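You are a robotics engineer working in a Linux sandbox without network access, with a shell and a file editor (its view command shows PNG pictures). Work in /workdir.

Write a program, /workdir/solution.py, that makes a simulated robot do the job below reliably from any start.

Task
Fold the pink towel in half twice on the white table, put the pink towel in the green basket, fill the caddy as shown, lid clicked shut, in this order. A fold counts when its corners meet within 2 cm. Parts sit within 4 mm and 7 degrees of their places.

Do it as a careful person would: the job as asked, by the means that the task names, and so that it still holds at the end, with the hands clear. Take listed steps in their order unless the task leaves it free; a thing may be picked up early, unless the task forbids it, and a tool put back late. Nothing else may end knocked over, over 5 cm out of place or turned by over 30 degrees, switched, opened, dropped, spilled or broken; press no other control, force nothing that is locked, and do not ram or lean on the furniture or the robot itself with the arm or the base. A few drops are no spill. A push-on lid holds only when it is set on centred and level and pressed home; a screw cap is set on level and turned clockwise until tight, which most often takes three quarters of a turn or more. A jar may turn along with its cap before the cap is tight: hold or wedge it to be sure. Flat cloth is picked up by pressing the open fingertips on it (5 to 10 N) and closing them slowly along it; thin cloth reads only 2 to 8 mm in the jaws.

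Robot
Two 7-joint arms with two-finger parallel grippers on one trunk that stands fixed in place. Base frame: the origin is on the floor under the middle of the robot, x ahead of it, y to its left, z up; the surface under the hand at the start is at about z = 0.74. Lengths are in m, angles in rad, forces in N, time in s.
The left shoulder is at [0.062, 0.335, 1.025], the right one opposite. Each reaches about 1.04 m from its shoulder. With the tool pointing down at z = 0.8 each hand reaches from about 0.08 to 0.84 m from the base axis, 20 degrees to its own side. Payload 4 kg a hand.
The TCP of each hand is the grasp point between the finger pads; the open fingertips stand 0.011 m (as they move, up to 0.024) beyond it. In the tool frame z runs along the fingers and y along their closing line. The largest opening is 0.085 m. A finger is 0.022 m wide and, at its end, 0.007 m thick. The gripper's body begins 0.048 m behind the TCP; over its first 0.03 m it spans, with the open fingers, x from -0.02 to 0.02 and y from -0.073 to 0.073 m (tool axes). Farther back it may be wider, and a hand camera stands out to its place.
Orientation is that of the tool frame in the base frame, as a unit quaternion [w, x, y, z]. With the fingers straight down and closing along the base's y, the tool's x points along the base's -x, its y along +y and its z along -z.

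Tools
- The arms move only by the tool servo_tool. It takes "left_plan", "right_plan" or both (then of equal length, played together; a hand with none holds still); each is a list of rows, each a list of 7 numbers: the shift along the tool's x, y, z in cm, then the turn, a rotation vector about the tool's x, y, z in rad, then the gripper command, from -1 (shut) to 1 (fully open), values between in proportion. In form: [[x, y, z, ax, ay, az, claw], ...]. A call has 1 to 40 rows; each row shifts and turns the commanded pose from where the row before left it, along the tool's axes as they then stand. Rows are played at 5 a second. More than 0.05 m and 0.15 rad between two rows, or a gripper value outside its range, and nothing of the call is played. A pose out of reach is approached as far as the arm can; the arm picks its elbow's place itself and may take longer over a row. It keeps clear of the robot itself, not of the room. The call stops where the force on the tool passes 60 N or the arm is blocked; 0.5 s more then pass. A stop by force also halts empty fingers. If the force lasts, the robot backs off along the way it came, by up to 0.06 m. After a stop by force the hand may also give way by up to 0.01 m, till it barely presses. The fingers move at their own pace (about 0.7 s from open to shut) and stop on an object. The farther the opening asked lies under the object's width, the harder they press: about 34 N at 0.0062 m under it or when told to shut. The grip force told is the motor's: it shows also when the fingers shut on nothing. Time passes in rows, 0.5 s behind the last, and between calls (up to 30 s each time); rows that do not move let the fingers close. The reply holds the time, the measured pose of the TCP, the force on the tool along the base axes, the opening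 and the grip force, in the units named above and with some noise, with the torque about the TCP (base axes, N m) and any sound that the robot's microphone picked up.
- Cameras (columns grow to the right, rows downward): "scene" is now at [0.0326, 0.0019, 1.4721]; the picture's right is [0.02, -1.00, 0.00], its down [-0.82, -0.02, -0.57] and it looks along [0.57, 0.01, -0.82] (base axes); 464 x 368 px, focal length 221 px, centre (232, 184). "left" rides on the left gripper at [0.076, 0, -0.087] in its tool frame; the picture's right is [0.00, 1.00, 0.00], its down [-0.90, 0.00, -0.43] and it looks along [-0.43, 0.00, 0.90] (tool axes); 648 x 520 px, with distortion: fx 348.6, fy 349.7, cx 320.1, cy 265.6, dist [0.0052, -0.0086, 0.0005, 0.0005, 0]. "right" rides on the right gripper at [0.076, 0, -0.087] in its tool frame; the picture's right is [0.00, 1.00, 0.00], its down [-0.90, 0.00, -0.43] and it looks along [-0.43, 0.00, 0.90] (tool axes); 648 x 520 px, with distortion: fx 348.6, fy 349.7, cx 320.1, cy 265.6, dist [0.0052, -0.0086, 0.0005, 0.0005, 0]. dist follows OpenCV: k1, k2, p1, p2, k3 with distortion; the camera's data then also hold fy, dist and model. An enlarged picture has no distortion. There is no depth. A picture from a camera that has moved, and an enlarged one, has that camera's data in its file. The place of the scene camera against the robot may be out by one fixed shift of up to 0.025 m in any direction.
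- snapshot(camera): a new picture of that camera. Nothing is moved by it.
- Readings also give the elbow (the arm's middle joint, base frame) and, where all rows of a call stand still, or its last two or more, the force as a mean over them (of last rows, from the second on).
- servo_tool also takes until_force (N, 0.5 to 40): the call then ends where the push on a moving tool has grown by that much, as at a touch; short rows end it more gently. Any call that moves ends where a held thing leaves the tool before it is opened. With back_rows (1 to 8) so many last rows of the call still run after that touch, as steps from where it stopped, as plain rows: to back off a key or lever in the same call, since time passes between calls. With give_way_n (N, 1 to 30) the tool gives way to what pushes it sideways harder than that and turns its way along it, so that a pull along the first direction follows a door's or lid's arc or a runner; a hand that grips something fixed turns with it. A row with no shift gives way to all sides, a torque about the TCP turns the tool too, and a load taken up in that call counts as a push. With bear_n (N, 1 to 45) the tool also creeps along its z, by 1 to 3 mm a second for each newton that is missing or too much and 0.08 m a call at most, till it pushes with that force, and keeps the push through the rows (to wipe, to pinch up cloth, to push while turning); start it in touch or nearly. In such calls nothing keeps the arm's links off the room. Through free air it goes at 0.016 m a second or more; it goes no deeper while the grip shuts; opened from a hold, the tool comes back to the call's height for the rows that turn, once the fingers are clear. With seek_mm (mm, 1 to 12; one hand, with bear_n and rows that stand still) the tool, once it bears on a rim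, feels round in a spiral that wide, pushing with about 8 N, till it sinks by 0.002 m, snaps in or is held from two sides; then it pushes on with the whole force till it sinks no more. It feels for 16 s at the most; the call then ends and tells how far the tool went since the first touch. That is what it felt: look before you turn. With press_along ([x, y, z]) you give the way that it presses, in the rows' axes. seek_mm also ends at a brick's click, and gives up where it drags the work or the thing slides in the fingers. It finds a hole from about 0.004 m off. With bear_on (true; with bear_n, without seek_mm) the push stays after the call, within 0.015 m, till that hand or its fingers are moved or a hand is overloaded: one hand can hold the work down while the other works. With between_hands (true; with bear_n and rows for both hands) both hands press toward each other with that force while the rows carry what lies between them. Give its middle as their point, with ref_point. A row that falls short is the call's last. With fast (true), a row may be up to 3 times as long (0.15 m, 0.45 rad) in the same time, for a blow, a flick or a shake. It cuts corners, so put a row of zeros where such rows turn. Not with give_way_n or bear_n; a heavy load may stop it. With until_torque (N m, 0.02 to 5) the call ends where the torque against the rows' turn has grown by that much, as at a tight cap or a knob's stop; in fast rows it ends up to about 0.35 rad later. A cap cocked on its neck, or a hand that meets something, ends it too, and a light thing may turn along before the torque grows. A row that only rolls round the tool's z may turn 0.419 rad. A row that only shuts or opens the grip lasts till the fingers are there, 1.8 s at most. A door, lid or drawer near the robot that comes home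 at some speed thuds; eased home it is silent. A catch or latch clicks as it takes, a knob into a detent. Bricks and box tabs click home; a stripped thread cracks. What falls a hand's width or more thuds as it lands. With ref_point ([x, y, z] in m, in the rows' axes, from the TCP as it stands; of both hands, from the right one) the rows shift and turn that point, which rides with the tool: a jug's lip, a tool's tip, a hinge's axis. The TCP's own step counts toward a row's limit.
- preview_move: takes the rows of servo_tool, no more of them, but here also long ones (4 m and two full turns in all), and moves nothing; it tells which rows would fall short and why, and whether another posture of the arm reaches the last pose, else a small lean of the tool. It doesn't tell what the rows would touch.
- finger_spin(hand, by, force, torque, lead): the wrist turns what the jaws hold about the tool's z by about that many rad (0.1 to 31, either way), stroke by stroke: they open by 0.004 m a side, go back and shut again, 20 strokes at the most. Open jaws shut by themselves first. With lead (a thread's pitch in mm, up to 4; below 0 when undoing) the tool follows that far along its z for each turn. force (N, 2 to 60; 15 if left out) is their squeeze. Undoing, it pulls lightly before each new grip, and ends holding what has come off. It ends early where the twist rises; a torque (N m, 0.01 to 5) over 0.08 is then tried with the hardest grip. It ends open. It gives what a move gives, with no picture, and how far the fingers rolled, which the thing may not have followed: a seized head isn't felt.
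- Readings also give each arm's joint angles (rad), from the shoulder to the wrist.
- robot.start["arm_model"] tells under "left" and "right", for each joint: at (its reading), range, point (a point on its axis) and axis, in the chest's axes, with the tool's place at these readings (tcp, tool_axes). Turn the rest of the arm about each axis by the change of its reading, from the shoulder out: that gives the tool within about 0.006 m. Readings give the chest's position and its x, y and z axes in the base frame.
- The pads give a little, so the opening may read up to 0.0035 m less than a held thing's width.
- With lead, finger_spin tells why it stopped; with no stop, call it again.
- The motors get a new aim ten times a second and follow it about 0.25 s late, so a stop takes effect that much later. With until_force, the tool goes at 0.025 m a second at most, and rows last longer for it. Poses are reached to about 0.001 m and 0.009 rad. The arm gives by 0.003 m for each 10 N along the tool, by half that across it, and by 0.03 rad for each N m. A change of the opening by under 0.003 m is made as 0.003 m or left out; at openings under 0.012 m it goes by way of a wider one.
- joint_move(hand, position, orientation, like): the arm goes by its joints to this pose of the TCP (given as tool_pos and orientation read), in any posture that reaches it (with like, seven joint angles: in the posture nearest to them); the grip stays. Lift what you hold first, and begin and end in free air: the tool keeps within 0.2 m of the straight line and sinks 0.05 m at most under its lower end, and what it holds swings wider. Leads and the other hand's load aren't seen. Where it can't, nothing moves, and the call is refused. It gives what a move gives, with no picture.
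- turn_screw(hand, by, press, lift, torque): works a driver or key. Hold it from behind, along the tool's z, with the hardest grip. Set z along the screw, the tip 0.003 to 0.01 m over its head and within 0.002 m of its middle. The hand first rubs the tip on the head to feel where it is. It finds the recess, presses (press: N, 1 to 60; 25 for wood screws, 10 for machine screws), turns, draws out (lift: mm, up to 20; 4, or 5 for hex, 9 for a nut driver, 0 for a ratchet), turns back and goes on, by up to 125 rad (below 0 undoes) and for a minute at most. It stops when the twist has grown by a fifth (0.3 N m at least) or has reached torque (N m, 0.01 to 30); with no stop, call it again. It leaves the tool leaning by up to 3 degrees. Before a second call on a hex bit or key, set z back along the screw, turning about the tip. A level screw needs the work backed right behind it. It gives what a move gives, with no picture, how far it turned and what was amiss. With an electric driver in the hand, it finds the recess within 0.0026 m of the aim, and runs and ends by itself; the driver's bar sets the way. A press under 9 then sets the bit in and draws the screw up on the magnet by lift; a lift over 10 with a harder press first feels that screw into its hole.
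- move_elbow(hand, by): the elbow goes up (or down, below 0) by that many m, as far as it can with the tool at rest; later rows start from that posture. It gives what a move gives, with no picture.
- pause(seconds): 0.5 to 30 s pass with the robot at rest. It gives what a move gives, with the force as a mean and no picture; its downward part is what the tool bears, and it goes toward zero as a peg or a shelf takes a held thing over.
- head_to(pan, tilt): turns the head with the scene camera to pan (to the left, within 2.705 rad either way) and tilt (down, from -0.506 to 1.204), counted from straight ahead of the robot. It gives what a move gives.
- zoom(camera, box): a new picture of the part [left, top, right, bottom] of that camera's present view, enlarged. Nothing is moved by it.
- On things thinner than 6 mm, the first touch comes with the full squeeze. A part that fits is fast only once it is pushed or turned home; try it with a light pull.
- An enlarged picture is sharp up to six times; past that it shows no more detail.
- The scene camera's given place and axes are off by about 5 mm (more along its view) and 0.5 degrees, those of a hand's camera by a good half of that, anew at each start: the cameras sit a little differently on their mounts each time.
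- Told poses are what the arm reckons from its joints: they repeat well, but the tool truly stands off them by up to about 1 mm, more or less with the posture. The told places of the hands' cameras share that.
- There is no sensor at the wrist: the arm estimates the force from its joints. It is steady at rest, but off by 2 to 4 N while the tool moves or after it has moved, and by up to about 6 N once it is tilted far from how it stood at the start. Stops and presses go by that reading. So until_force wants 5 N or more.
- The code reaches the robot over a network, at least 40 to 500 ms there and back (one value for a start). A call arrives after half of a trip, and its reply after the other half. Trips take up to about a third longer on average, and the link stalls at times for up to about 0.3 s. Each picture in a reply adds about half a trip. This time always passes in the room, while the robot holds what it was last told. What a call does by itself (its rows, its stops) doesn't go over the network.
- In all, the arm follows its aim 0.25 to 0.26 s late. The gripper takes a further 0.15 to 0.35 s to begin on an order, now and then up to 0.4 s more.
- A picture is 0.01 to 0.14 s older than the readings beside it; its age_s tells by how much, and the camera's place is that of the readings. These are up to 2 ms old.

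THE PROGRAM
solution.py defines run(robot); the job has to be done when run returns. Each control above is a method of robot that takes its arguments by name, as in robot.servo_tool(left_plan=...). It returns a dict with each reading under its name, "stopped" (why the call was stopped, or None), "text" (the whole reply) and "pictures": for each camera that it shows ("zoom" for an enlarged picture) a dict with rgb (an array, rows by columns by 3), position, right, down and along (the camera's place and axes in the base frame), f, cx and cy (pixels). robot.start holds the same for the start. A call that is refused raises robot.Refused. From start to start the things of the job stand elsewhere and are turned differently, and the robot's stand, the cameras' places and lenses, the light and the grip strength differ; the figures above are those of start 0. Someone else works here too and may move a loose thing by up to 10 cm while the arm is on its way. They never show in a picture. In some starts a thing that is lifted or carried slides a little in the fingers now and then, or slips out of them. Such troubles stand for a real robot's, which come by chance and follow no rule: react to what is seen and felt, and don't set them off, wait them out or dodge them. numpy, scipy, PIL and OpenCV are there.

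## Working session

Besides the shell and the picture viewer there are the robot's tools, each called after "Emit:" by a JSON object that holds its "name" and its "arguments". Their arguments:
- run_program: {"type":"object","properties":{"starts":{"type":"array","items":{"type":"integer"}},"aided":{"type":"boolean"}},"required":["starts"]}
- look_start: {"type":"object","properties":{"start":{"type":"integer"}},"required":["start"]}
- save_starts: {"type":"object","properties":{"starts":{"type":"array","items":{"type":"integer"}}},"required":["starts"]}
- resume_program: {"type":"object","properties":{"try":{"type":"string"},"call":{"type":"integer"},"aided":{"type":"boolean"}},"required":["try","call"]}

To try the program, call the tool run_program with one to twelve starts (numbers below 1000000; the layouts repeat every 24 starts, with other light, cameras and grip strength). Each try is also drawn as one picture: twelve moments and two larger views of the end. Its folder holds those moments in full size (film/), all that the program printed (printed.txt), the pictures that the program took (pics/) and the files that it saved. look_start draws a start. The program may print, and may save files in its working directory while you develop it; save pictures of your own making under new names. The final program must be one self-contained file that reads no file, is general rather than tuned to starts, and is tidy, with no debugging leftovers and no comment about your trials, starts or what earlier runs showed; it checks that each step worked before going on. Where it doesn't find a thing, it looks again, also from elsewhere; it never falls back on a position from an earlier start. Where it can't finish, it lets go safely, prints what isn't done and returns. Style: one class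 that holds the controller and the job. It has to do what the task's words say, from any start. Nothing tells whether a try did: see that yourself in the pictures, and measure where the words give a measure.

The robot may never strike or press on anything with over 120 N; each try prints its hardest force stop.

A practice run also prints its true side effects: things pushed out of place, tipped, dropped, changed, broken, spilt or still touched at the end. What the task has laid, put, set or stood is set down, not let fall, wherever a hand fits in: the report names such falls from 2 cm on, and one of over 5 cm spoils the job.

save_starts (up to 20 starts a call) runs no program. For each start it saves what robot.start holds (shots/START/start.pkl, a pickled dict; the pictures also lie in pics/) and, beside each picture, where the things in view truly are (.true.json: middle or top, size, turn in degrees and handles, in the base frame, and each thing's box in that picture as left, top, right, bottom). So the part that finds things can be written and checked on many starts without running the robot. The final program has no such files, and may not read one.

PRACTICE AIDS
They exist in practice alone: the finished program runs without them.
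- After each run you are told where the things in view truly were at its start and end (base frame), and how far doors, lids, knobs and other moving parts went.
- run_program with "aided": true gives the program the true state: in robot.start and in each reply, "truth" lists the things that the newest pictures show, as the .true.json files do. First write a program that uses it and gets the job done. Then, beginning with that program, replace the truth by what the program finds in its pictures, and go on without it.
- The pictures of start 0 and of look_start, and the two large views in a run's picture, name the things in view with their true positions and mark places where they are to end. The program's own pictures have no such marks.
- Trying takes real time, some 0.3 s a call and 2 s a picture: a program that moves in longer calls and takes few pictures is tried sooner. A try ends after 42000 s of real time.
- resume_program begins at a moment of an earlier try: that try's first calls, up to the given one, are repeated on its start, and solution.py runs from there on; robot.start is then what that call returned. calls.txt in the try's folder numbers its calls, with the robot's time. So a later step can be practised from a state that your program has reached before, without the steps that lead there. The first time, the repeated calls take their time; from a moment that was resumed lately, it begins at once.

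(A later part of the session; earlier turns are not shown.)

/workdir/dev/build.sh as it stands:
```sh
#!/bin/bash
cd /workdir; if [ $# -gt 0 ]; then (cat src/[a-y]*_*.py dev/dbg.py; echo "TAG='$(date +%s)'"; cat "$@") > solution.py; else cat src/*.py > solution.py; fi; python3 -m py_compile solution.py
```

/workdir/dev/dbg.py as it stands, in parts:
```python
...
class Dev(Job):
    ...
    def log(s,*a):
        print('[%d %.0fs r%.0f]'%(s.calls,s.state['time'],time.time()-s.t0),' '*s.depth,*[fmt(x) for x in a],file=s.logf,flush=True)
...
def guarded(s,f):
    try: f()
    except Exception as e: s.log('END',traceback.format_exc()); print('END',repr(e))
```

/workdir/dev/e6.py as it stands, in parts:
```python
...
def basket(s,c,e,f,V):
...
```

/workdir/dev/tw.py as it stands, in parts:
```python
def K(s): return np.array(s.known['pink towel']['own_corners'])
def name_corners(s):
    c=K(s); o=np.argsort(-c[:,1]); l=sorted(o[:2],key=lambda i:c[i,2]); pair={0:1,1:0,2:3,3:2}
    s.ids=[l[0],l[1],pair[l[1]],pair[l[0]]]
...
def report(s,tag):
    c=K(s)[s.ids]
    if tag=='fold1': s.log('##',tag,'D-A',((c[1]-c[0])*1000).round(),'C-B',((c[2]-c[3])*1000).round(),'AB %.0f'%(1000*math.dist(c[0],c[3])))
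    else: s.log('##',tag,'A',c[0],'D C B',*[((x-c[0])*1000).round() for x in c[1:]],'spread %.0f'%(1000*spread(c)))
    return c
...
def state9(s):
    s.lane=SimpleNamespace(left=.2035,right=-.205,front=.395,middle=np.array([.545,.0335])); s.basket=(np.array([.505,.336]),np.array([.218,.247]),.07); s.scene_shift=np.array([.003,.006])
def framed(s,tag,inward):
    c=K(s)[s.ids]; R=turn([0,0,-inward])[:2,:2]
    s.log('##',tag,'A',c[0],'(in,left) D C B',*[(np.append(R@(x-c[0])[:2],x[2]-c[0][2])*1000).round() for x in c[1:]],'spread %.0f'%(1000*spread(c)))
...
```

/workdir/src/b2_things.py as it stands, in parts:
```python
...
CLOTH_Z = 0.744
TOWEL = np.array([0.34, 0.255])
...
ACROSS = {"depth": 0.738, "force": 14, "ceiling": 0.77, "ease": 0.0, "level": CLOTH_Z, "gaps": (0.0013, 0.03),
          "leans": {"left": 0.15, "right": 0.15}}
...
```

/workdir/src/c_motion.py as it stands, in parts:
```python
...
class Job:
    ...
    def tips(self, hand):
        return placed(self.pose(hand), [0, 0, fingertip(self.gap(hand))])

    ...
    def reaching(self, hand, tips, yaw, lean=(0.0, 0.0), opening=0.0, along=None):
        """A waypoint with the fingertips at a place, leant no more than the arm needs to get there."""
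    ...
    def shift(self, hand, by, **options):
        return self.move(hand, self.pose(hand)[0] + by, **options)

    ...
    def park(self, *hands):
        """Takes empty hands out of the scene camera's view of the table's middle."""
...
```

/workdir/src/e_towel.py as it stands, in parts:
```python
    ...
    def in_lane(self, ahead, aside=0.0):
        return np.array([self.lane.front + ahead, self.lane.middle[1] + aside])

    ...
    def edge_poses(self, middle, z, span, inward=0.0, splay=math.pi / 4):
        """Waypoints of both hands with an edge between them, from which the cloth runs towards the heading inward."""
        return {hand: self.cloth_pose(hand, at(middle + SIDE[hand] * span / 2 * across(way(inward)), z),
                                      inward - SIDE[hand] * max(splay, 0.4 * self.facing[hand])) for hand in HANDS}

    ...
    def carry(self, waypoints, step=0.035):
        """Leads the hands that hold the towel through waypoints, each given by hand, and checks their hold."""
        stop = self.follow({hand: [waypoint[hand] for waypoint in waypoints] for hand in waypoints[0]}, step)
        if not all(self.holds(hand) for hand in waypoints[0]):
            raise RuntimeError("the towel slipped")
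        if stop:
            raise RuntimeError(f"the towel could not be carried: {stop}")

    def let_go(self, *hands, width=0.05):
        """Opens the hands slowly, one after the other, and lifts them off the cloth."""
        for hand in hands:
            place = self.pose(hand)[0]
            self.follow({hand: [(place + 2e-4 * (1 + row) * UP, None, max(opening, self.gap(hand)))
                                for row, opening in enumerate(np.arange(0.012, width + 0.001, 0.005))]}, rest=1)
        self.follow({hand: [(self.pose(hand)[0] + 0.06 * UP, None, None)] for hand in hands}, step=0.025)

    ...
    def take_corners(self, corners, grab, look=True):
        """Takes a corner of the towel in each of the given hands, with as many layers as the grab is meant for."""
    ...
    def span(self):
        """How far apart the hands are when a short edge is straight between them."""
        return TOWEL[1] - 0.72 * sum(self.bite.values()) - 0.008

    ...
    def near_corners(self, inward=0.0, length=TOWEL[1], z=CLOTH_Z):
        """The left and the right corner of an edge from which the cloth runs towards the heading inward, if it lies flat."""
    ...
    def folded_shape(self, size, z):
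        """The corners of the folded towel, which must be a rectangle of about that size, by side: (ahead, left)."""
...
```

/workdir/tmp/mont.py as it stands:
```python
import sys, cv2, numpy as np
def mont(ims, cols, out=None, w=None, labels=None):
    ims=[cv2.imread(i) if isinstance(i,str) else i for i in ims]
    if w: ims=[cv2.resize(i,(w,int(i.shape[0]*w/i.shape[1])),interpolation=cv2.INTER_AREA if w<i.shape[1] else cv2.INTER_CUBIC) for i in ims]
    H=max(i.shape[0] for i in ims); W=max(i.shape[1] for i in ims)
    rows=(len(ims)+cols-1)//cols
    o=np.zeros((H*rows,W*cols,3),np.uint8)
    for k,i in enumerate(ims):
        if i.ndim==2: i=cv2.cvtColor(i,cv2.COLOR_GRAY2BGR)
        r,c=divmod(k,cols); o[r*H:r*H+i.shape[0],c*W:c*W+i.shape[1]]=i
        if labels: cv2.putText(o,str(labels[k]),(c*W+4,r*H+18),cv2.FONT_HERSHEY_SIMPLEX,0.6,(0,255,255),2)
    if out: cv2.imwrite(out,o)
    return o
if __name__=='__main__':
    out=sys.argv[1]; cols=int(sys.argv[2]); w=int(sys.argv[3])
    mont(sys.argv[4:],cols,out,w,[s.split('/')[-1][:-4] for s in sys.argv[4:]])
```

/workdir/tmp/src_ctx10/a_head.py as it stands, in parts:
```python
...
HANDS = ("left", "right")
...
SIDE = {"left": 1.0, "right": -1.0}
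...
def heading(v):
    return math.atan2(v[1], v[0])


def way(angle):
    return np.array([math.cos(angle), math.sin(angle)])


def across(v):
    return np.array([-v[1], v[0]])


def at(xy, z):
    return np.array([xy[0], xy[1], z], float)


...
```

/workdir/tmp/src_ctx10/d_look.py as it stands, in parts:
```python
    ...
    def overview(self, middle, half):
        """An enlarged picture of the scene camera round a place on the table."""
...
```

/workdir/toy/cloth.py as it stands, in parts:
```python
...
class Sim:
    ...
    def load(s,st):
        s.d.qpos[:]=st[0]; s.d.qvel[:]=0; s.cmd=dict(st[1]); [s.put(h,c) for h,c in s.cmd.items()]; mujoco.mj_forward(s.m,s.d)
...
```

```bash
cd /workdir
cp -r src tmp/src_ctx11; cat dev/h9.py; cat src/d_look.py | sed -n 1,60p
cat > dev/dr.py <<'E'
def run(robot):
    s=Dev(robot); state9(s)
    def go():
        s.park(*HANDS); s.overview(s.lane.middle,0.2); name_corners(s); report(s,'fold1')
        shape=s.folded_shape(TOWEL*[0.5,1],CLOTH_Z+0.004)
        mid=np.mean([c.tip for c in shape.values()],0); yaw=heading(shape[1,1].tip+shape[1,-1].tip-2*mid)
        g=SimpleNamespace(**{**ACROSS,'bite':0.0,'width':0.06,'leans':{'left':0.0},'gaps':(0.005,0.03)})
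        s.facing['left']=0.0
        s.take_corners({'left':SimpleNamespace(tip=mid,inward=way(yaw))},g,look=False)
        def shot(tag):
            s.overview(s.tips('left')[:2],0.17,) ; c=K(s)[s.ids]-s.tips('left'); s.log('##',tag,*[(x*1000).round() for x in c])
        shot('pinched')
        P=lambda d,z,lean=0.0:{'left':s.reaching('left',at(mid+d*across(way(yaw)),z),yaw,-lean*across(way(yaw)))}
        s.carry([P(0,0.80)],0.02); shot('low')
        s.carry([P(0,0.89)],0.02); shot('hang')
        s.carry([P(-0.08,0.88),P(-0.07,0.855),P(0.0,0.81,0.2)],0.02); shot('half')
        s.carry([P(0.06,0.765,0.4),P(0.08,0.755,0.4)],0.015); shot('down')
        s.let_go('left',width=0.04); s.park('left'); s.overview(mid,0.15); report(s,'fold2')
    guarded(s,go)
E
dev/build.sh dev/tw.py dev/dr.py && python3 tmp/names.py
```

```text
def run(robot):
    s=Dev(robot); state9(s)
    def go():
        s.snap(); name_corners(s); report(s,'fold1')
        stow(s,finish(s))
    guarded(s,go)
    # ------------------------------------------------------------------ looking

    def picture(self, hand):
        """A new picture of a hand's camera, in which the fingers count as hiding."""
        picture = prepared(remounted(self.call("snapshot", camera=hand)["pictures"][hand], self.mount[hand]))
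        return hidden(picture, [placed(self.pose(hand), body) for body in fingers(self.gap(hand))], 5)

    def look(self, hand, target, distance, yaw, pitch=0.25):
        """A picture of a place from above, which shows it just over the fingers."""
        axes = tool_axes(yaw, pitch * way(yaw))
        tips = target - axes @ (CAMERA_PLACE + distance * np.array([-0.3, 0, 0.954]) - [0, 0, fingertip(FULL_OPENING)])
        place, axes, opening = self.reaching(hand, tips, yaw, pitch * way(yaw), FULL_OPENING)
        self.swing(hand, place, axes, opening)
        if np.linalg.norm(place - self.pose(hand)[0]) > 0.01:
            self.move(hand, place, axes)
        return self.picture(hand)

    def turn_head(self, target):
        sight = at(target, TABLE_Z) - self.scene["position"]
        self.call("head_to", pan=heading(sight), tilt=min(math.atan2(-sight[2], np.linalg.norm(sight[:2])), 1.2))
        self.scene = prepared(self.call("snapshot", camera="scene")["pictures"]["scene"])

    def overview(self, middle, half):
        """An enlarged picture of the scene camera round a place on the table."""
        target = at(middle - self.scene_shift, TABLE_Z)
        size = np.array(self.scene["open"].shape[::-1])
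        reach = size * min(self.scene["f"] * half / np.linalg.norm(target - self.scene["position"]) / size[1], 0.5)
        centre = np.clip(project(self.scene, [target])[0], reach, size - reach)
        zoom = self.call("zoom", camera="scene", box=[*map(float, centre - reach), *map(float, centre + reach)])
        picture = prepared(zoom["pictures"]["zoom"])
        return {**picture, "position": picture["position"] + at(self.scene_shift, 0)}

    def sight(self, colour, middle, half, least):
        """About where the largest patch of a colour lies; the head turns further till it sees one, then a hand looks."""
        for aside in (0.0, 0.3, -0.3, None):
            if aside is None:
                picture = self.look("left" if middle[1] > 0.1 else "right", at(middle, TABLE_Z), 0.5, 0.0)
            else:
                self.turn_head(middle + [0, aside])
                picture = self.overview(middle, max(half))
            found = patches(picture, colour, middle, half, TABLE_Z + 0.02, 0.003)
            if found and area(found[0][0]) > least:
                return bounding_box(found[0][0])[0]
        raise RuntimeError(f"nothing {colour} is to be seen on the table")

    def find_basket(self, near):
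        """Notes the middle, size and yaw of the basket's rim."""
        for yaw in (0.0, -0.7, 0.7, 0.0):
            found = patches(self.look("left", at(near, RIM_Z), 0.4, yaw), "green", near, 0.3, RIM_Z, 0.002)
            if found:
                near, size, _ = self.basket = bounding_box(found[0][0])
                if size.min() > 0.19 and found[0][1].mean() > 0.8:
                    return
        raise RuntimeError("the green basket is not to be found")

    def find_parts(self, keys, near, half):
        """Notes where parts stand near a place, looking from more sides while one is missing."""
        pictures, missing = [], list(keys)
        for yaws in ((0.0, 1.2), (-1.2,), (0.6,)):
            pictures += [self.look("right", at(near, TRAY_Z + 0.03), 0.4, yaw) for yaw in yaws]
undefined set()
unknown attrs set()
unused {'TAG', 'on_plane', 'RUN', 'finish', 'stow'} {'work', 'snap'}
```

Emit:
{"name": "resume_program", "arguments": {"try": "026_start9", "call": 92, "aided": true}}

```text
start 9: the program ran to its end; ended at 260 s after 23 calls; force stops 0; side effects: none; picture: runs/055_start9/film.png
truly, at the start (base frame, m): pink towel middle [0.523, -0.013, 0.76], its own corners [[0.555, -0.006, 0.743], [0.455, 0.068, 0.746], [0.465, -0.153, 0.743], [0.629, -0.038, 0.806]], 37% lying open; white table top [0.78, -0.31, 0.74], turned -90.0 degrees; green basket top [0.505, 0.333, 0.744], turned -86.0 degrees; wash caddy middle [0.641, -0.076, 0.758], turned -145.0 degrees; blue soap dish middle [0.481, -0.28, 0.754], turned -103.0 degrees; yellow soap middle [0.456, -0.39, 0.757], turned -103.0 degrees; red tooth mug middle [0.676, -0.297, 0.788], turned -130.0 degrees; toothpaste tube middle [0.674, -0.391, 0.806], turned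 -39.0 degrees; wooden comb middle [0.6, -0.425, 0.819], turned -103.0 degrees; orange toothbrush middle [0.649, -0.452, 0.833], turned -103.0 degrees; soap dish lid middle [0.578, -0.294, 0.755], turned 168.0 degrees; grey toiletries tray middle [0.561, -0.355, 0.762], turned -103.0 degrees; green basket middle [0.505, 0.333, 0.76], turned -86.0 degrees
truly, at the end (base frame, m): pink towel middle [0.539, 0.064, 0.752], its own corners [[0.461, -0.002, 0.762], [0.459, 0.027, 0.743], [0.455, 0.003, 0.743], [0.463, -0.008, 0.746]], 27% lying open; white table top [0.78, -0.31, 0.74], turned -90.0 degrees; green basket top [0.505, 0.333, 0.744], turned -86.0 degrees; wash caddy middle [0.466, -0.698, 0.758], turned -90.0 degrees; blue soap dish middle [0.481, -0.28, 0.754], turned -103.0 degrees; yellow soap middle [0.456, -0.39, 0.757], turned -103.0 degrees; red tooth mug middle [0.676, -0.297, 0.788], turned -130.0 degrees; toothpaste tube middle [0.674, -0.391, 0.806], turned -39.0 degrees; wooden comb middle [0.6, -0.425, 0.819], turned -103.0 degrees; orange toothbrush middle [0.649, -0.452, 0.833], turned -103.0 degrees; soap dish lid middle [0.578, -0.294, 0.755], turned 168.0 degrees; green basket middle [0.505, 0.333, 0.76], turned -86.0 degrees; grey toiletries tray middle [0.561, -0.355, 0.762], turned -103.0 degrees
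```

```bash
cd /workdir && grep -E '##|gather|carry|!!|END' runs/055_start9/log.txt | cut -c1-200; python3 tmp/mont.py tmp/m.png 4 460 runs/055_start9/my/*.png
```

```text
[2 225s r3]  ## fold1 D-A [0 -6 8] C-B [-7 9 12] AB 259
[8 239s r106]   gather (0.0095) ([0.5495 0.0208 0.7463])
[9 239s r112]  ## pinched [-94 95 -3] [-94 89 5] [-80 -98 13] [-77 -108 -3]
[10 241s r129]  carry (0.0095) ([0.5434 0.0245 0.7912])
[11 241s r132]  ## low [-94 72 -48] [-96 68 -43] [-87 -80 -44] [-78 -89 -48]
[12 243s r157]  carry (0.0095) ([0.5467 0.0231 0.8898])
[13 243s r160]  ## hang [-85 6 -102] [-84 19 -94] [-88 -30 -85] [-80 -3 -104]
[14 246s r192]  carry (0.0095) ([0.547 0.0214 0.811])
[15 246s r195]  ## half [-85 -59 -68] [-81 -35 -68] [-86 -70 -61] [-79 -74 -68]
[17 250s r240]  carry (0.0095) ([0.5422 0.103 0.755])
[18 250s r244]  ## down [-87 -98 -12] [-83 -74 -12] [-80 -102 9] [-78 -109 -9]
[23 259s r303]  ## fold2 A [0.455 0.003 0.743] D C B [4 24 0] [6 -5 19] [8 -11 3] spread 35
```

View /workdir/tmp/m.png

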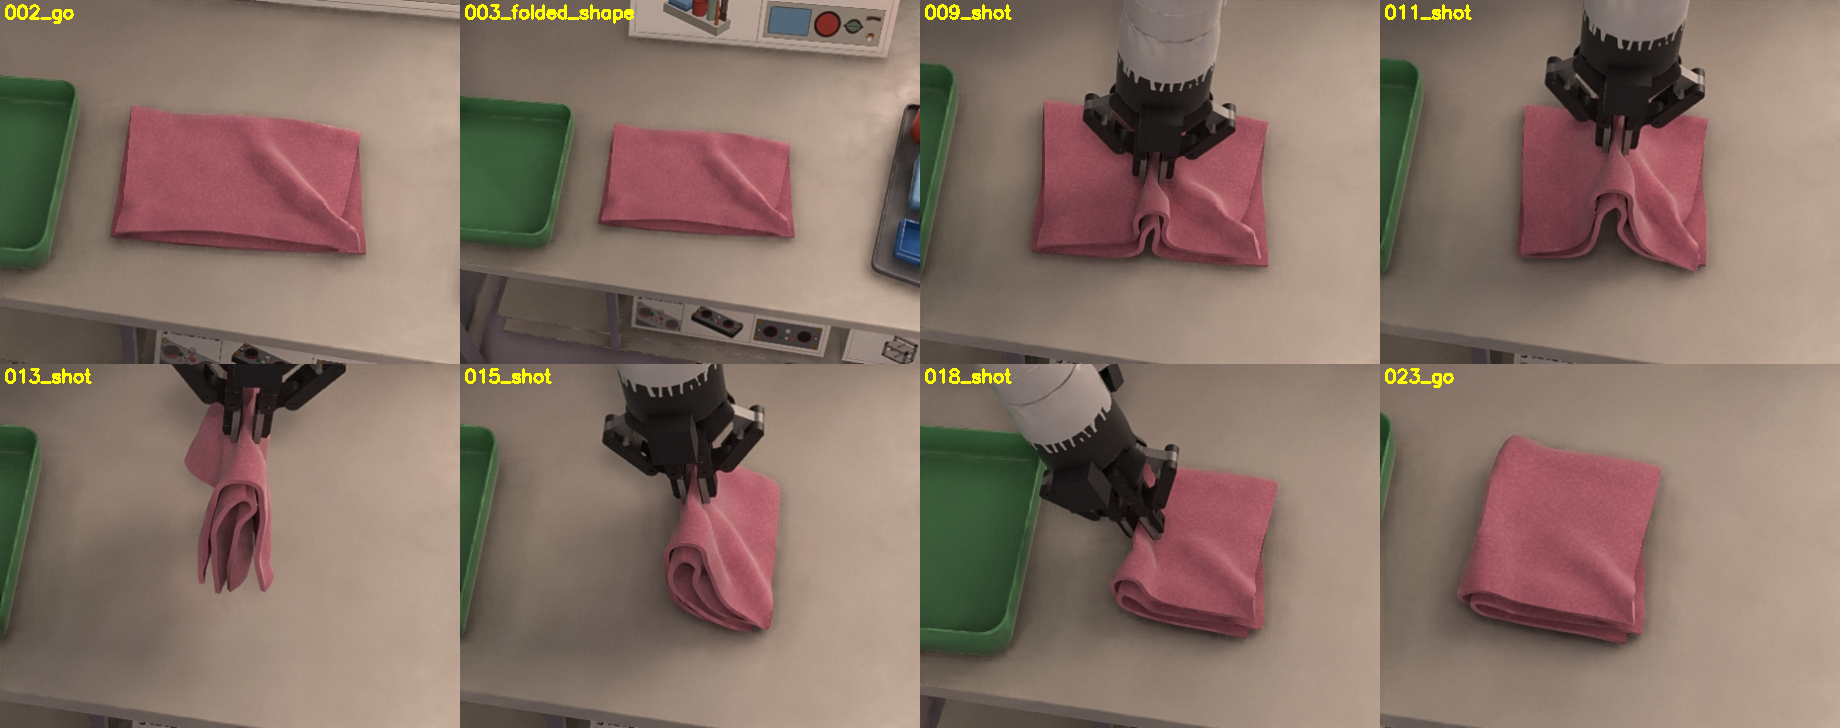

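```bash
cd /workdir
cat dev/rel.py | head -14; grep -n "mark_lane\|find_basket" runs/046_start0/log.txt | head -4 | cut -c1-200; sed -n '/^\[11[0-9] /p' runs/046_start0/log.txt | cut -c1-220
```

```text
def state0(s):
    s.lane=SimpleNamespace(left=.1814,right=-.1678,front=.3682,middle=np.array([.5182,-.0052])); s.basket=(np.array([.4766,.3131]),np.array([.2167,.2461]),-.083); s.scene_shift=np.array([0.,0.])
    s.bite={h:0.016 for h in HANDS}
def crease_angle(s):
    c=K(s)[s.ids]; m=(c[0]+c[3])[:2]/2; a=unit((c[0]-c[3])[:2]); i=-across(a)
    e=border(s.overview(m+0.1*i,0.17),m+0.17*i+0.07*a,m+0.17*i-0.07*a,0.04,0.75)
    s.log('## crease',None if e is None else ((e-m)@i*1000, wrap(heading(e[0]-e[1])-heading(a))))
def fold_end(s,skew=0.01,slack=0.014,z=0.768,order='both'):
    for path in (((0.16, 0.85, 0.3), (0.08, 0.816, 0.6)), ((FOLD_INSET + 0.02, z+0.017, 0.9), (FOLD_INSET, z, 1))):
        s.snap(); c=K(s)[s.ids]; left,right=c[0][:2],c[3][:2]
        inward, middle = heading(left - right) - math.pi / 2, (left + right) / 2 + skew * unit(left - right)
        s.carry([s.edge_poses(middle + ahead * way(inward), z_, s.span() - k * slack, inward) for ahead, z_, k in path], 0.025)
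    crease_angle(s); report(s,'fold1')
    if order=='slow':
8:[10 24s r56]   find_basket ([0.4729 0.2227] [0.2166 0.2463] -0.08145) (0.473 0.22 0.76)
12:[14 32s r77]   mark_lane 0.09119 -0.1678 0.3646 [0.5146 -0.0503]
29:[45 102s r245]    find_basket ([0.4766 0.3131] [0.2167 0.2461] -0.08314) (0.477 0.311 0.76)
30:[45 102s r245]    mark_lane 0.1814 -0.1678 0.3682 [0.5182 -0.0052]
[110 265s r1283]     TOWEL [0.407 -0.138 0.744] [0.455 0.116 0.746] [0.64 0.045 0.75] [0.685 -0.198 0.769] open 0.85 top 0.769 SPREAD 0.3892
[110 265s r1284]    seen_anew left [0.4526 0.1254] -> <tip=[0.4559 0.1168] inward=[0.5606 -0.8281] angle=1.549 flaw=0.0003187>
[111 265s r1285]     TOWEL [0.407 -0.138 0.744] [0.455 0.116 0.746] [0.64 0.045 0.75] [0.685 -0.198 0.769] open 0.85 top 0.769 SPREAD 0.3892
[111 265s r1286]    seen_anew right [0.4033 -0.1339] -> <tip=[0.406 -0.1333] inward=[0.8211 0.5708] angle=1.57 flaw=0.0002761>
[114 274s r1347]    gather (0.0041 0.0048) ([0.4659 0.0913 0.7418] [0.4245 -0.1129 0.7411])
[114 274s r1347]   take_corners {left:<tip=[0.4559 0.1168] inward=[0.5606 -0.8281] angle=1.549 flaw=0.0003187> right:<tip=[0.406 -0.1333] inward=[0.8211 0.5708] angle=1.57 flaw=0.0002761>} gaps (0.0041 0.0048) ([0.4659 0
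[114 274s r1347]   hang_and_lay
[115 282s r1439]    carry (0.0041 0.0041) ([0.6526 0.1046 0.8357] [0.6522 -0.1151 0.8363])
[116 282s r1443]     TOWEL [0.638 -0.129 0.842] [0.638 0.119 0.845] [0.425 0.103 0.743] [0.443 -0.156 0.743] open 0.74 top 0.85 SPREAD 0.3371
[116 282s r1443]    near_corners (<tip=[0.425 0.1071] inward=[0.7329 -0.6803] angle=1.611 flaw=0.0003184> <tip=[0.4429 -0.1574] inward=[0.6113 0.7914] angle=1.539 flaw=0.0002239>)
[117 289s r1541]    carry (0.0041 0.0041) ([0.6525 0.1284 0.8359] [0.6529 -0.0931 0.8351])
[118 289s r1546]     TOWEL [0.639 -0.107 0.842] [0.638 0.143 0.846] [0.424 0.127 0.743] [0.442 -0.132 0.743] open 0.75 top 0.849 SPREAD 0.3377
[118 289s r1546]    near_corners (<tip=[0.4237 0.1325] inward=[0.7293 -0.6841] angle=1.55 flaw=0.000308> <tip=[0.4421 -0.1323] inward=[0.6245 0.781] angle=1.572 flaw=0.0002348>)
[119 289s r1553]    TOWEL [0.639 -0.107 0.842] [0.638 0.143 0.846] [0.424 0.127 0.743] [0.442 -0.132 0.743] open 0.75 top 0.849 SPREAD 0.3377
[119 289s r1553]   near_corners (<tip=[0.4237 0.1321] inward=[0.7365 -0.6764] angle=1.573 flaw=0.0002357> <tip=[0.4421 -0.1327] inward=[0.6175 0.7865] angle=1.553 flaw=0.0002762>)
```

```bash
cd /workdir && cat > dev/dr.py <<'E'
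def state0(s):
    s.lane=SimpleNamespace(left=.1814,right=-.1678,front=.3682,middle=np.array([.5182,-.0052])); s.basket=(np.array([.4766,.3131]),np.array([.2167,.2461]),-.083); s.scene_shift=np.array([-0.021,0.002])
    s.bite={h:0.016 for h in HANDS}
def shot(s,tag,h='left'):
    s.overview(s.tips(h)[:2],0.22); c=K(s)[s.ids]-s.tips(h); s.log('##',tag,*[(x*1000).round() for x in c])
def drape(s,mid,drag,yaw,L,edge,to,lean,apart=0.0,w=0.06,show=True):
    """mid: pinch; drag: heading of the closing line; yaw: camera; edge: where the open edge ends; to: final heading"""
    hands=HANDS if apart else ('left',)
    g=SimpleNamespace(**{**ACROSS,'bite':0.0,'width':w,'leans':{'left':0.0,'right':0.0},'gaps':(0.002,0.03)})
    s.facing={h:0.0 for h in HANDS}
    Y={h:(drag+SIDE[h]*math.pi/2 if apart else yaw) for h in hands}
    s.take_corners({h:SimpleNamespace(tip=mid+SIDE[h]*apart*across(way(drag)),inward=way(Y[h])) for h in hands},g,look=False)
    if show: shot(s,'pinched')
    def P(p,z,d,ln=0.0): return {h:s.reaching(h,at(p+SIDE[h]*apart*across(way(d)),z),Y[h]+d-drag,-ln*way(d)) for h in hands}
    s.carry([P(mid,0.80,drag),P(mid,0.79+L,drag)],0.02)
    if show: shot(s,'hang')
    s.carry([P(edge-0.06*way(to),0.78+L,to),P(edge-0.05*way(to),0.755+L,to),P(edge+0.2*L*way(to),0.74+0.7*L,to,lean/2)],0.02)
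    if show: shot(s,'half')
    s.carry([P(edge+0.8*L*way(to),0.74+0.25*L,to,lean),P(edge+L*way(to),0.755,to,lean)],0.015)
    if show: shot(s,'down')
    s.let_go(*hands,width=0.04); s.park(*HANDS)
def transfer(s,mid,along,w=0.075):
    g=SimpleNamespace(**{**ACROSS,'bite':0.0,'width':w,'ceiling':0.79,'leans':{'left':0.0},'gaps':(0.002,0.04)})
    s.facing['left']=0.0
    s.take_corners({'left':SimpleNamespace(tip=mid,inward=way(along))},g,look=False); z=s.tips('left')[2]
    shot(s,'pinched'); b,_,yaw=s.basket
    P=lambda p,z,a:{'left':s.reaching('left',at(p,z),a)}
    s.carry([P(mid,0.88,along)],0.02); shot(s,'hang')
    s.carry([P(b,0.88,yaw),P(b,0.81,yaw)],0.03); s.carry([P(b,z+0.006,yaw)],0.01); shot(s,'down')
    s.let_go('left',width=w+0.005); s.park('left'); s.shift('left',[0,-0.2,0]); s.overview(b,0.15); framed(s,'basket',yaw)
def run(robot):
    s=Dev(robot); state0(s)
    def go():
        s.carry([s.edge_poses((s.tips("left") + s.tips("right"))[:2] / 2 + [0.1, 0], 0.79, s.span())]); s.let_go(*HANDS)
        s.park(*HANDS); s.overview(s.lane.middle+[0.04,0],0.25); c=K(s); s.log('## flat',*c)
        o=np.argsort(c[:,0]); l=max(o[:2],key=lambda i:c[i,1]); s.ids=[l,3-l,3-(l^1),l^1]
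        c=c[s.ids][:,:2]; d=heading(c[0]-c[3])-math.pi/2; mid=(c[0]+c[3])/2+0.17*way(d)
        drape(s,mid,d,d-math.pi/2,0.14,s.in_lane(0.07),0.0,0.3,APART)
        s.overview(s.lane.middle,0.2); name_corners(s); report(s,'fold1')
        c=K(s)[s.ids][:,:2]; d=heading(c[0]-c[3]); mid=c.mean(0)+0.084*way(d-math.pi/2)
        drape(s,mid,d,d-math.pi/2,0.098,s.in_lane(0.15,-0.06),math.pi/2,0.4,show=False)
        s.overview(s.lane.middle,0.17); report(s,'fold2')
        transfer(s,K(s)[:,:2].mean(0)+[0.084,0.062],0.0)
    guarded(s,go)
APART=0.0
E
dev/build.sh dev/tw.py dev/dr.py && python3 tmp/names.py
```

```text
undefined set()
unknown attrs set()
unused {'finish', 'TAG', 'on_plane', 'state9', 'RUN', 'stow'} {'work', 'snap'}
```

Emit:
{"name": "resume_program", "arguments": {"try": "046_start0", "call": 119, "aided": true}}

```text
start 0: the program ran to its end; ended at 429 s after 44 calls; force stops 0; side effects: towel basket was pushed out of place; hand towel is still touched; picture: runs/056_start0/film.png
truly, at the start (base frame, m): pink towel middle [0.487, -0.048, 0.757], its own corners [[0.515, -0.036, 0.743], [0.418, 0.044, 0.744], [0.443, -0.177, 0.743], [0.621, -0.115, 0.744]], 42% lying open; white table top [0.73, -0.31, 0.74], turned -90.0 degrees; green basket top [0.473, 0.22, 0.744], turned -94.0 degrees; wash caddy middle [0.661, -0.01, 0.758], turned -83.0 degrees; blue soap dish middle [0.439, -0.246, 0.754], turned -102.0 degrees; yellow soap middle [0.416, -0.356, 0.757], turned -102.0 degrees; red tooth mug middle [0.657, -0.263, 0.788], turned 134.0 degrees; toothpaste tube middle [0.496, -0.453, 0.802], turned -17.0 degrees; wooden comb middle [0.559, -0.389, 0.819], turned -102.0 degrees; orange toothbrush middle [0.61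, -0.415, 0.833], turned -102.0 degrees; soap dish lid middle [0.532, -0.256, 0.755], turned -96.0 degrees; grey toiletries tray middle [0.521, -0.319, 0.762], turned -102.0 degrees; green basket middle [0.473, 0.22, 0.76], turned -94.0 degrees; wash caddy leaflet middle [0.867, -0.018, 0.873], turned -95.0 degrees
truly, at the end (base frame, m): pink towel middle [0.493, 0.003, 0.76], its own corners [[0.458, -0.037, 0.784], [0.416, -0.027, 0.743], [0.418, 0.042, 0.743], [0.418, -0.03, 0.774]], 18% lying open; white table top [0.73, -0.31, 0.74], turned -90.0 degrees; green basket top [0.477, 0.311, 0.744], turned -94.0 degrees; wash caddy middle [0.435, -0.66, 0.758], turned -90.0 degrees; blue soap dish middle [0.439, -0.246, 0.754], turned -102.0 degrees; yellow soap middle [0.416, -0.356, 0.757], turned -102.0 degrees; red tooth mug middle [0.585, -0.58, 0.784], turned 45.0 degrees; toothpaste tube middle [0.496, -0.453, 0.802], turned -17.0 degrees; wooden comb middle [0.558, -0.388, 0.819], turned -102.0 degrees; orange toothbrush middle [0.61, -0.415, 0.833], turned -102.0 degrees; soap dish lid middle [0.532, -0.256, 0.755], turned -96.0 degrees; green basket middle [0.477, 0.311, 0.76], turned -94.0 degrees; grey toiletries tray middle [0.521, -0.319, 0.762], turned -102.0 degrees; wash caddy leaflet middle [0.867, -0.018, 0.873], turned -95.0 degrees
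END Refused('the controller broke the call off; the robot may have moved')
```

```bash
cd /workdir && grep -E '##|gather|carry|!!|END|>' runs/056_start0/log.txt | cut -c1-200; tail -12 runs/056_start0/log.txt | cut -c1-200; python3 tmp/mont.py tmp/m.png 4 460 runs/056_start0/my/*.png
```

```text
[2 292s r21]  carry (0.0041 0.0041) ([0.752 0.1287 0.7904] [0.7519 -0.0937 0.7906])
[9 311s r89]  ## flat [0.744 -0.12 0.766] [0.717 0.121 0.749] [0.496 0.122 0.743] [0.517 -0.137 0.743]
[14 326s r146]   gather (0.0055) ([0.6769 0.0053 0.7453])
[15 326s r150]  ## pinched [-142 131 -2] [38 114 4] [57 -131 17] [-148 -119 -2]
[16 330s r173]  carry (0.0055) ([0.6758 0.0071 0.9228])
[17 330s r176]  ## hang [12 89 -159] [84 38 -156] [-6 -77 -170] [-33 -32 -180]
[18 335s r218]  carry (0.0055) ([0.4672 -0.005 0.8366])
[19 335s r222]  ## half [-68 95 -94] [14 28 -93] [-85 -84 -94] [-118 -37 -94]
[20 339s r268]  carry (0.0055) ([0.5775 -0.0055 0.7562])
[21 339s r274]  ## down [-142 78 -13] [-54 24 -13] [-142 -79 -13] [-178 -8 -13]
[26 350s r350]  ## fold1 D-A [88 -54 0] C-B [48 -78 0] AB 95
[30 359s r399]   > servo_tool stopped in row 7 (left hand): the force on the tool changed by as much as was asked; the commanded pose now li
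[31 369s r579]   gather (0.0077) ([0.5188 -0.0424 0.7546])
[32 371s r621]  carry (0.0072) ([0.5176 -0.0409 0.886])
[33 375s r673]  carry (0.0067) ([0.5187 -0.0462 0.8077])
[34 377s r710]  carry (0.0077) ([0.5183 0.0315 0.7578])
[39 387s r795]  ## fold2 A [0.409 0.012 0.743] D C B [5 -65 0] [44 -85 45] [11 -76 34] spread 96
[44 397s r1430]   !! gather Refused('the controller broke the call off; the robot may have moved')
[44 397s r1430]  !! take_corners Refused('the controller broke the call off; the robot may have moved')
[44 397s r1430]  END Traceback (most recent call last):
    self.gather(list(corners), grab)
  File "solution.py", line 982, in gather
  File "solution.py", line 1742, in call
    s.calls+=1; r=super().call(name,**k); s.note(r)
                  ~~~~~~~~~~~~^^^^^^^^^^
  File "solution.py", line 670, in call
    reply = getattr(self.robot, name)(**arguments)
    return self._answer()
           ~~~~~~~~~~~~^^
Refused: the controller broke the call off; the robot may have moved
```

View /workdir/tmp/m.png

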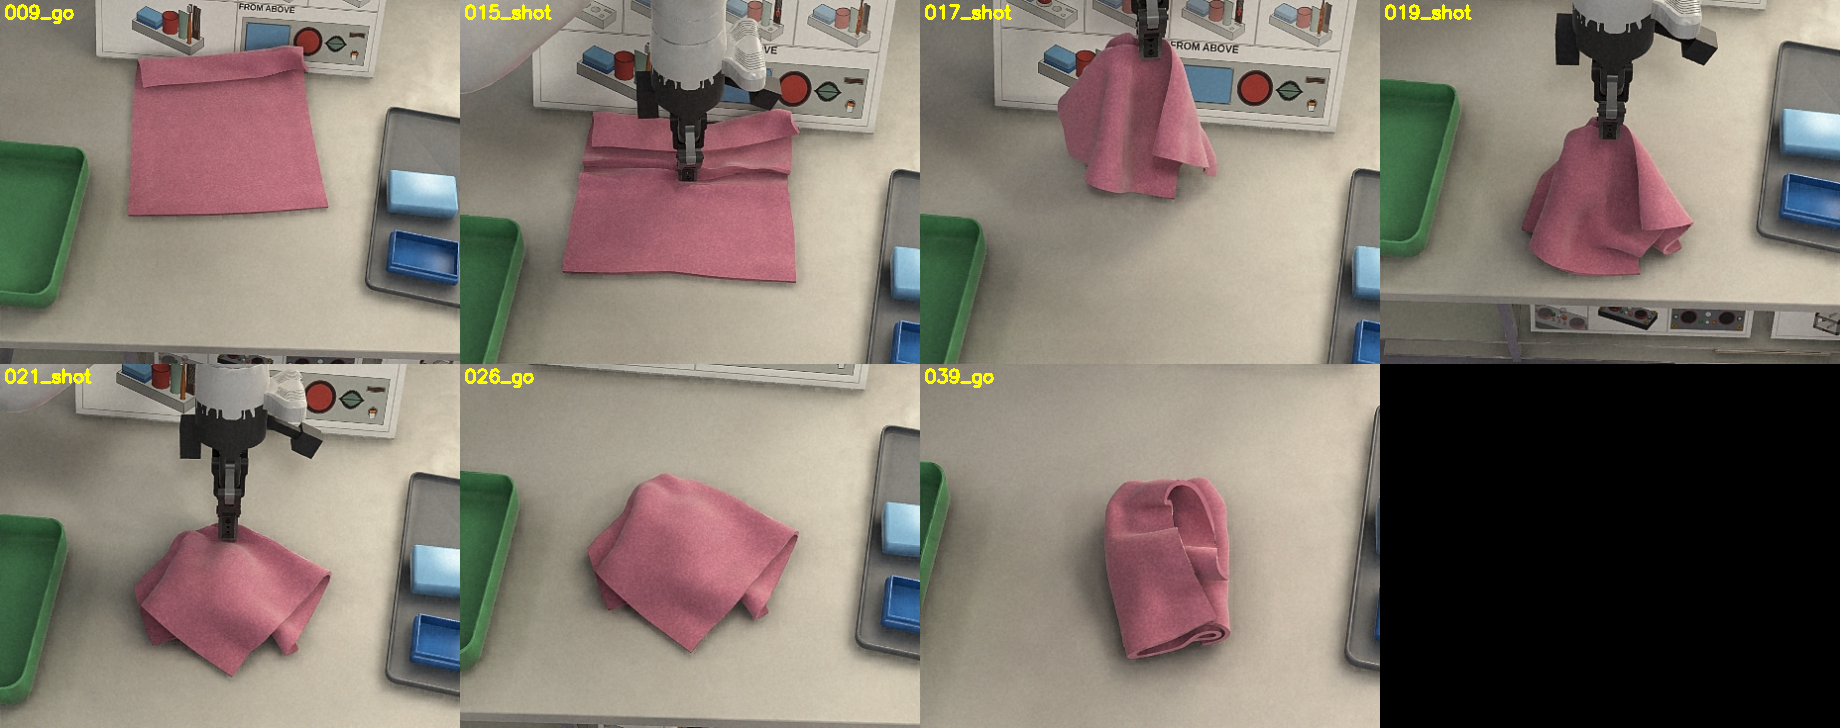

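```bash
cd /workdir
python3 - <<'E'
import glob,pickle,numpy as np,re,math
fs=[]
for d in sorted(glob.glob('runs/054_*')):
    L=open(d+'/log.txt').read().split('\n')
    for i,l in enumerate(L):
        if '## skew' in l:
            n=int(l[1:].split()[0]); f=[x for x in sorted(glob.glob(d+'/my/*near_corners.pkl')) if int(x.split('/')[-1][:3])>n][0]
            t=[x for x in pickle.load(open(f,'rb'))[1] if x['name']=='pink towel'][0]; c=np.array(t['own_corners'])
            o=np.argsort(c[:,0]); a,b=c[o[0],:2],c[o[1],:2]; u=(a-b)/np.linalg.norm(a-b); v=np.array([u[1],-u[0]]); v*=np.sign(v[0])
            print(f,((c[o[2:],:2]-a)@v*1000).round(),c[o[2:],2]); fs.append(f[:-3]+'png')
import os; os.system('python3 tmp/mont.py tmp/m.png 5 370 '+' '.join(fs))
E
```

```text
runs/054_start0/my/108_near_corners.pkl [208. 282.] [0.748 0.77 ]
runs/054_start10/my/117_near_corners.pkl [231. 240.] [0.75  0.758]
runs/054_start10/my/198_near_corners.pkl [209. 253.] [0.75 0.76]
runs/054_start10/my/298_near_corners.pkl [229. 244.] [0.751 0.753]
runs/054_start12/my/096_near_corners.pkl [217. 250.] [0.749 0.769]
runs/054_start12/my/258_near_corners.pkl [207. 216.] [0.749 0.755]
runs/054_start17/my/194_near_corners.pkl [199. 287.] [0.748 0.765]
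runs/054_start18/my/166_near_corners.pkl [224. 279.] [0.75  0.761]
runs/054_start21/my/096_near_corners.pkl [198. 246.] [0.75 0.76]
runs/054_start21/my/217_near_corners.pkl [194. 227.] [0.751 0.754]
runs/054_start3/my/151_near_corners.pkl [208. 244.] [0.748 0.76 ]
runs/054_start3/my/226_near_corners.pkl [176. 242.] [0.76  0.757]
runs/054_start6/my/077_near_corners.pkl [221. 247.] [0.75  0.765]
runs/054_start6/my/179_near_corners.pkl [228. 239.] [0.751 0.758]
```

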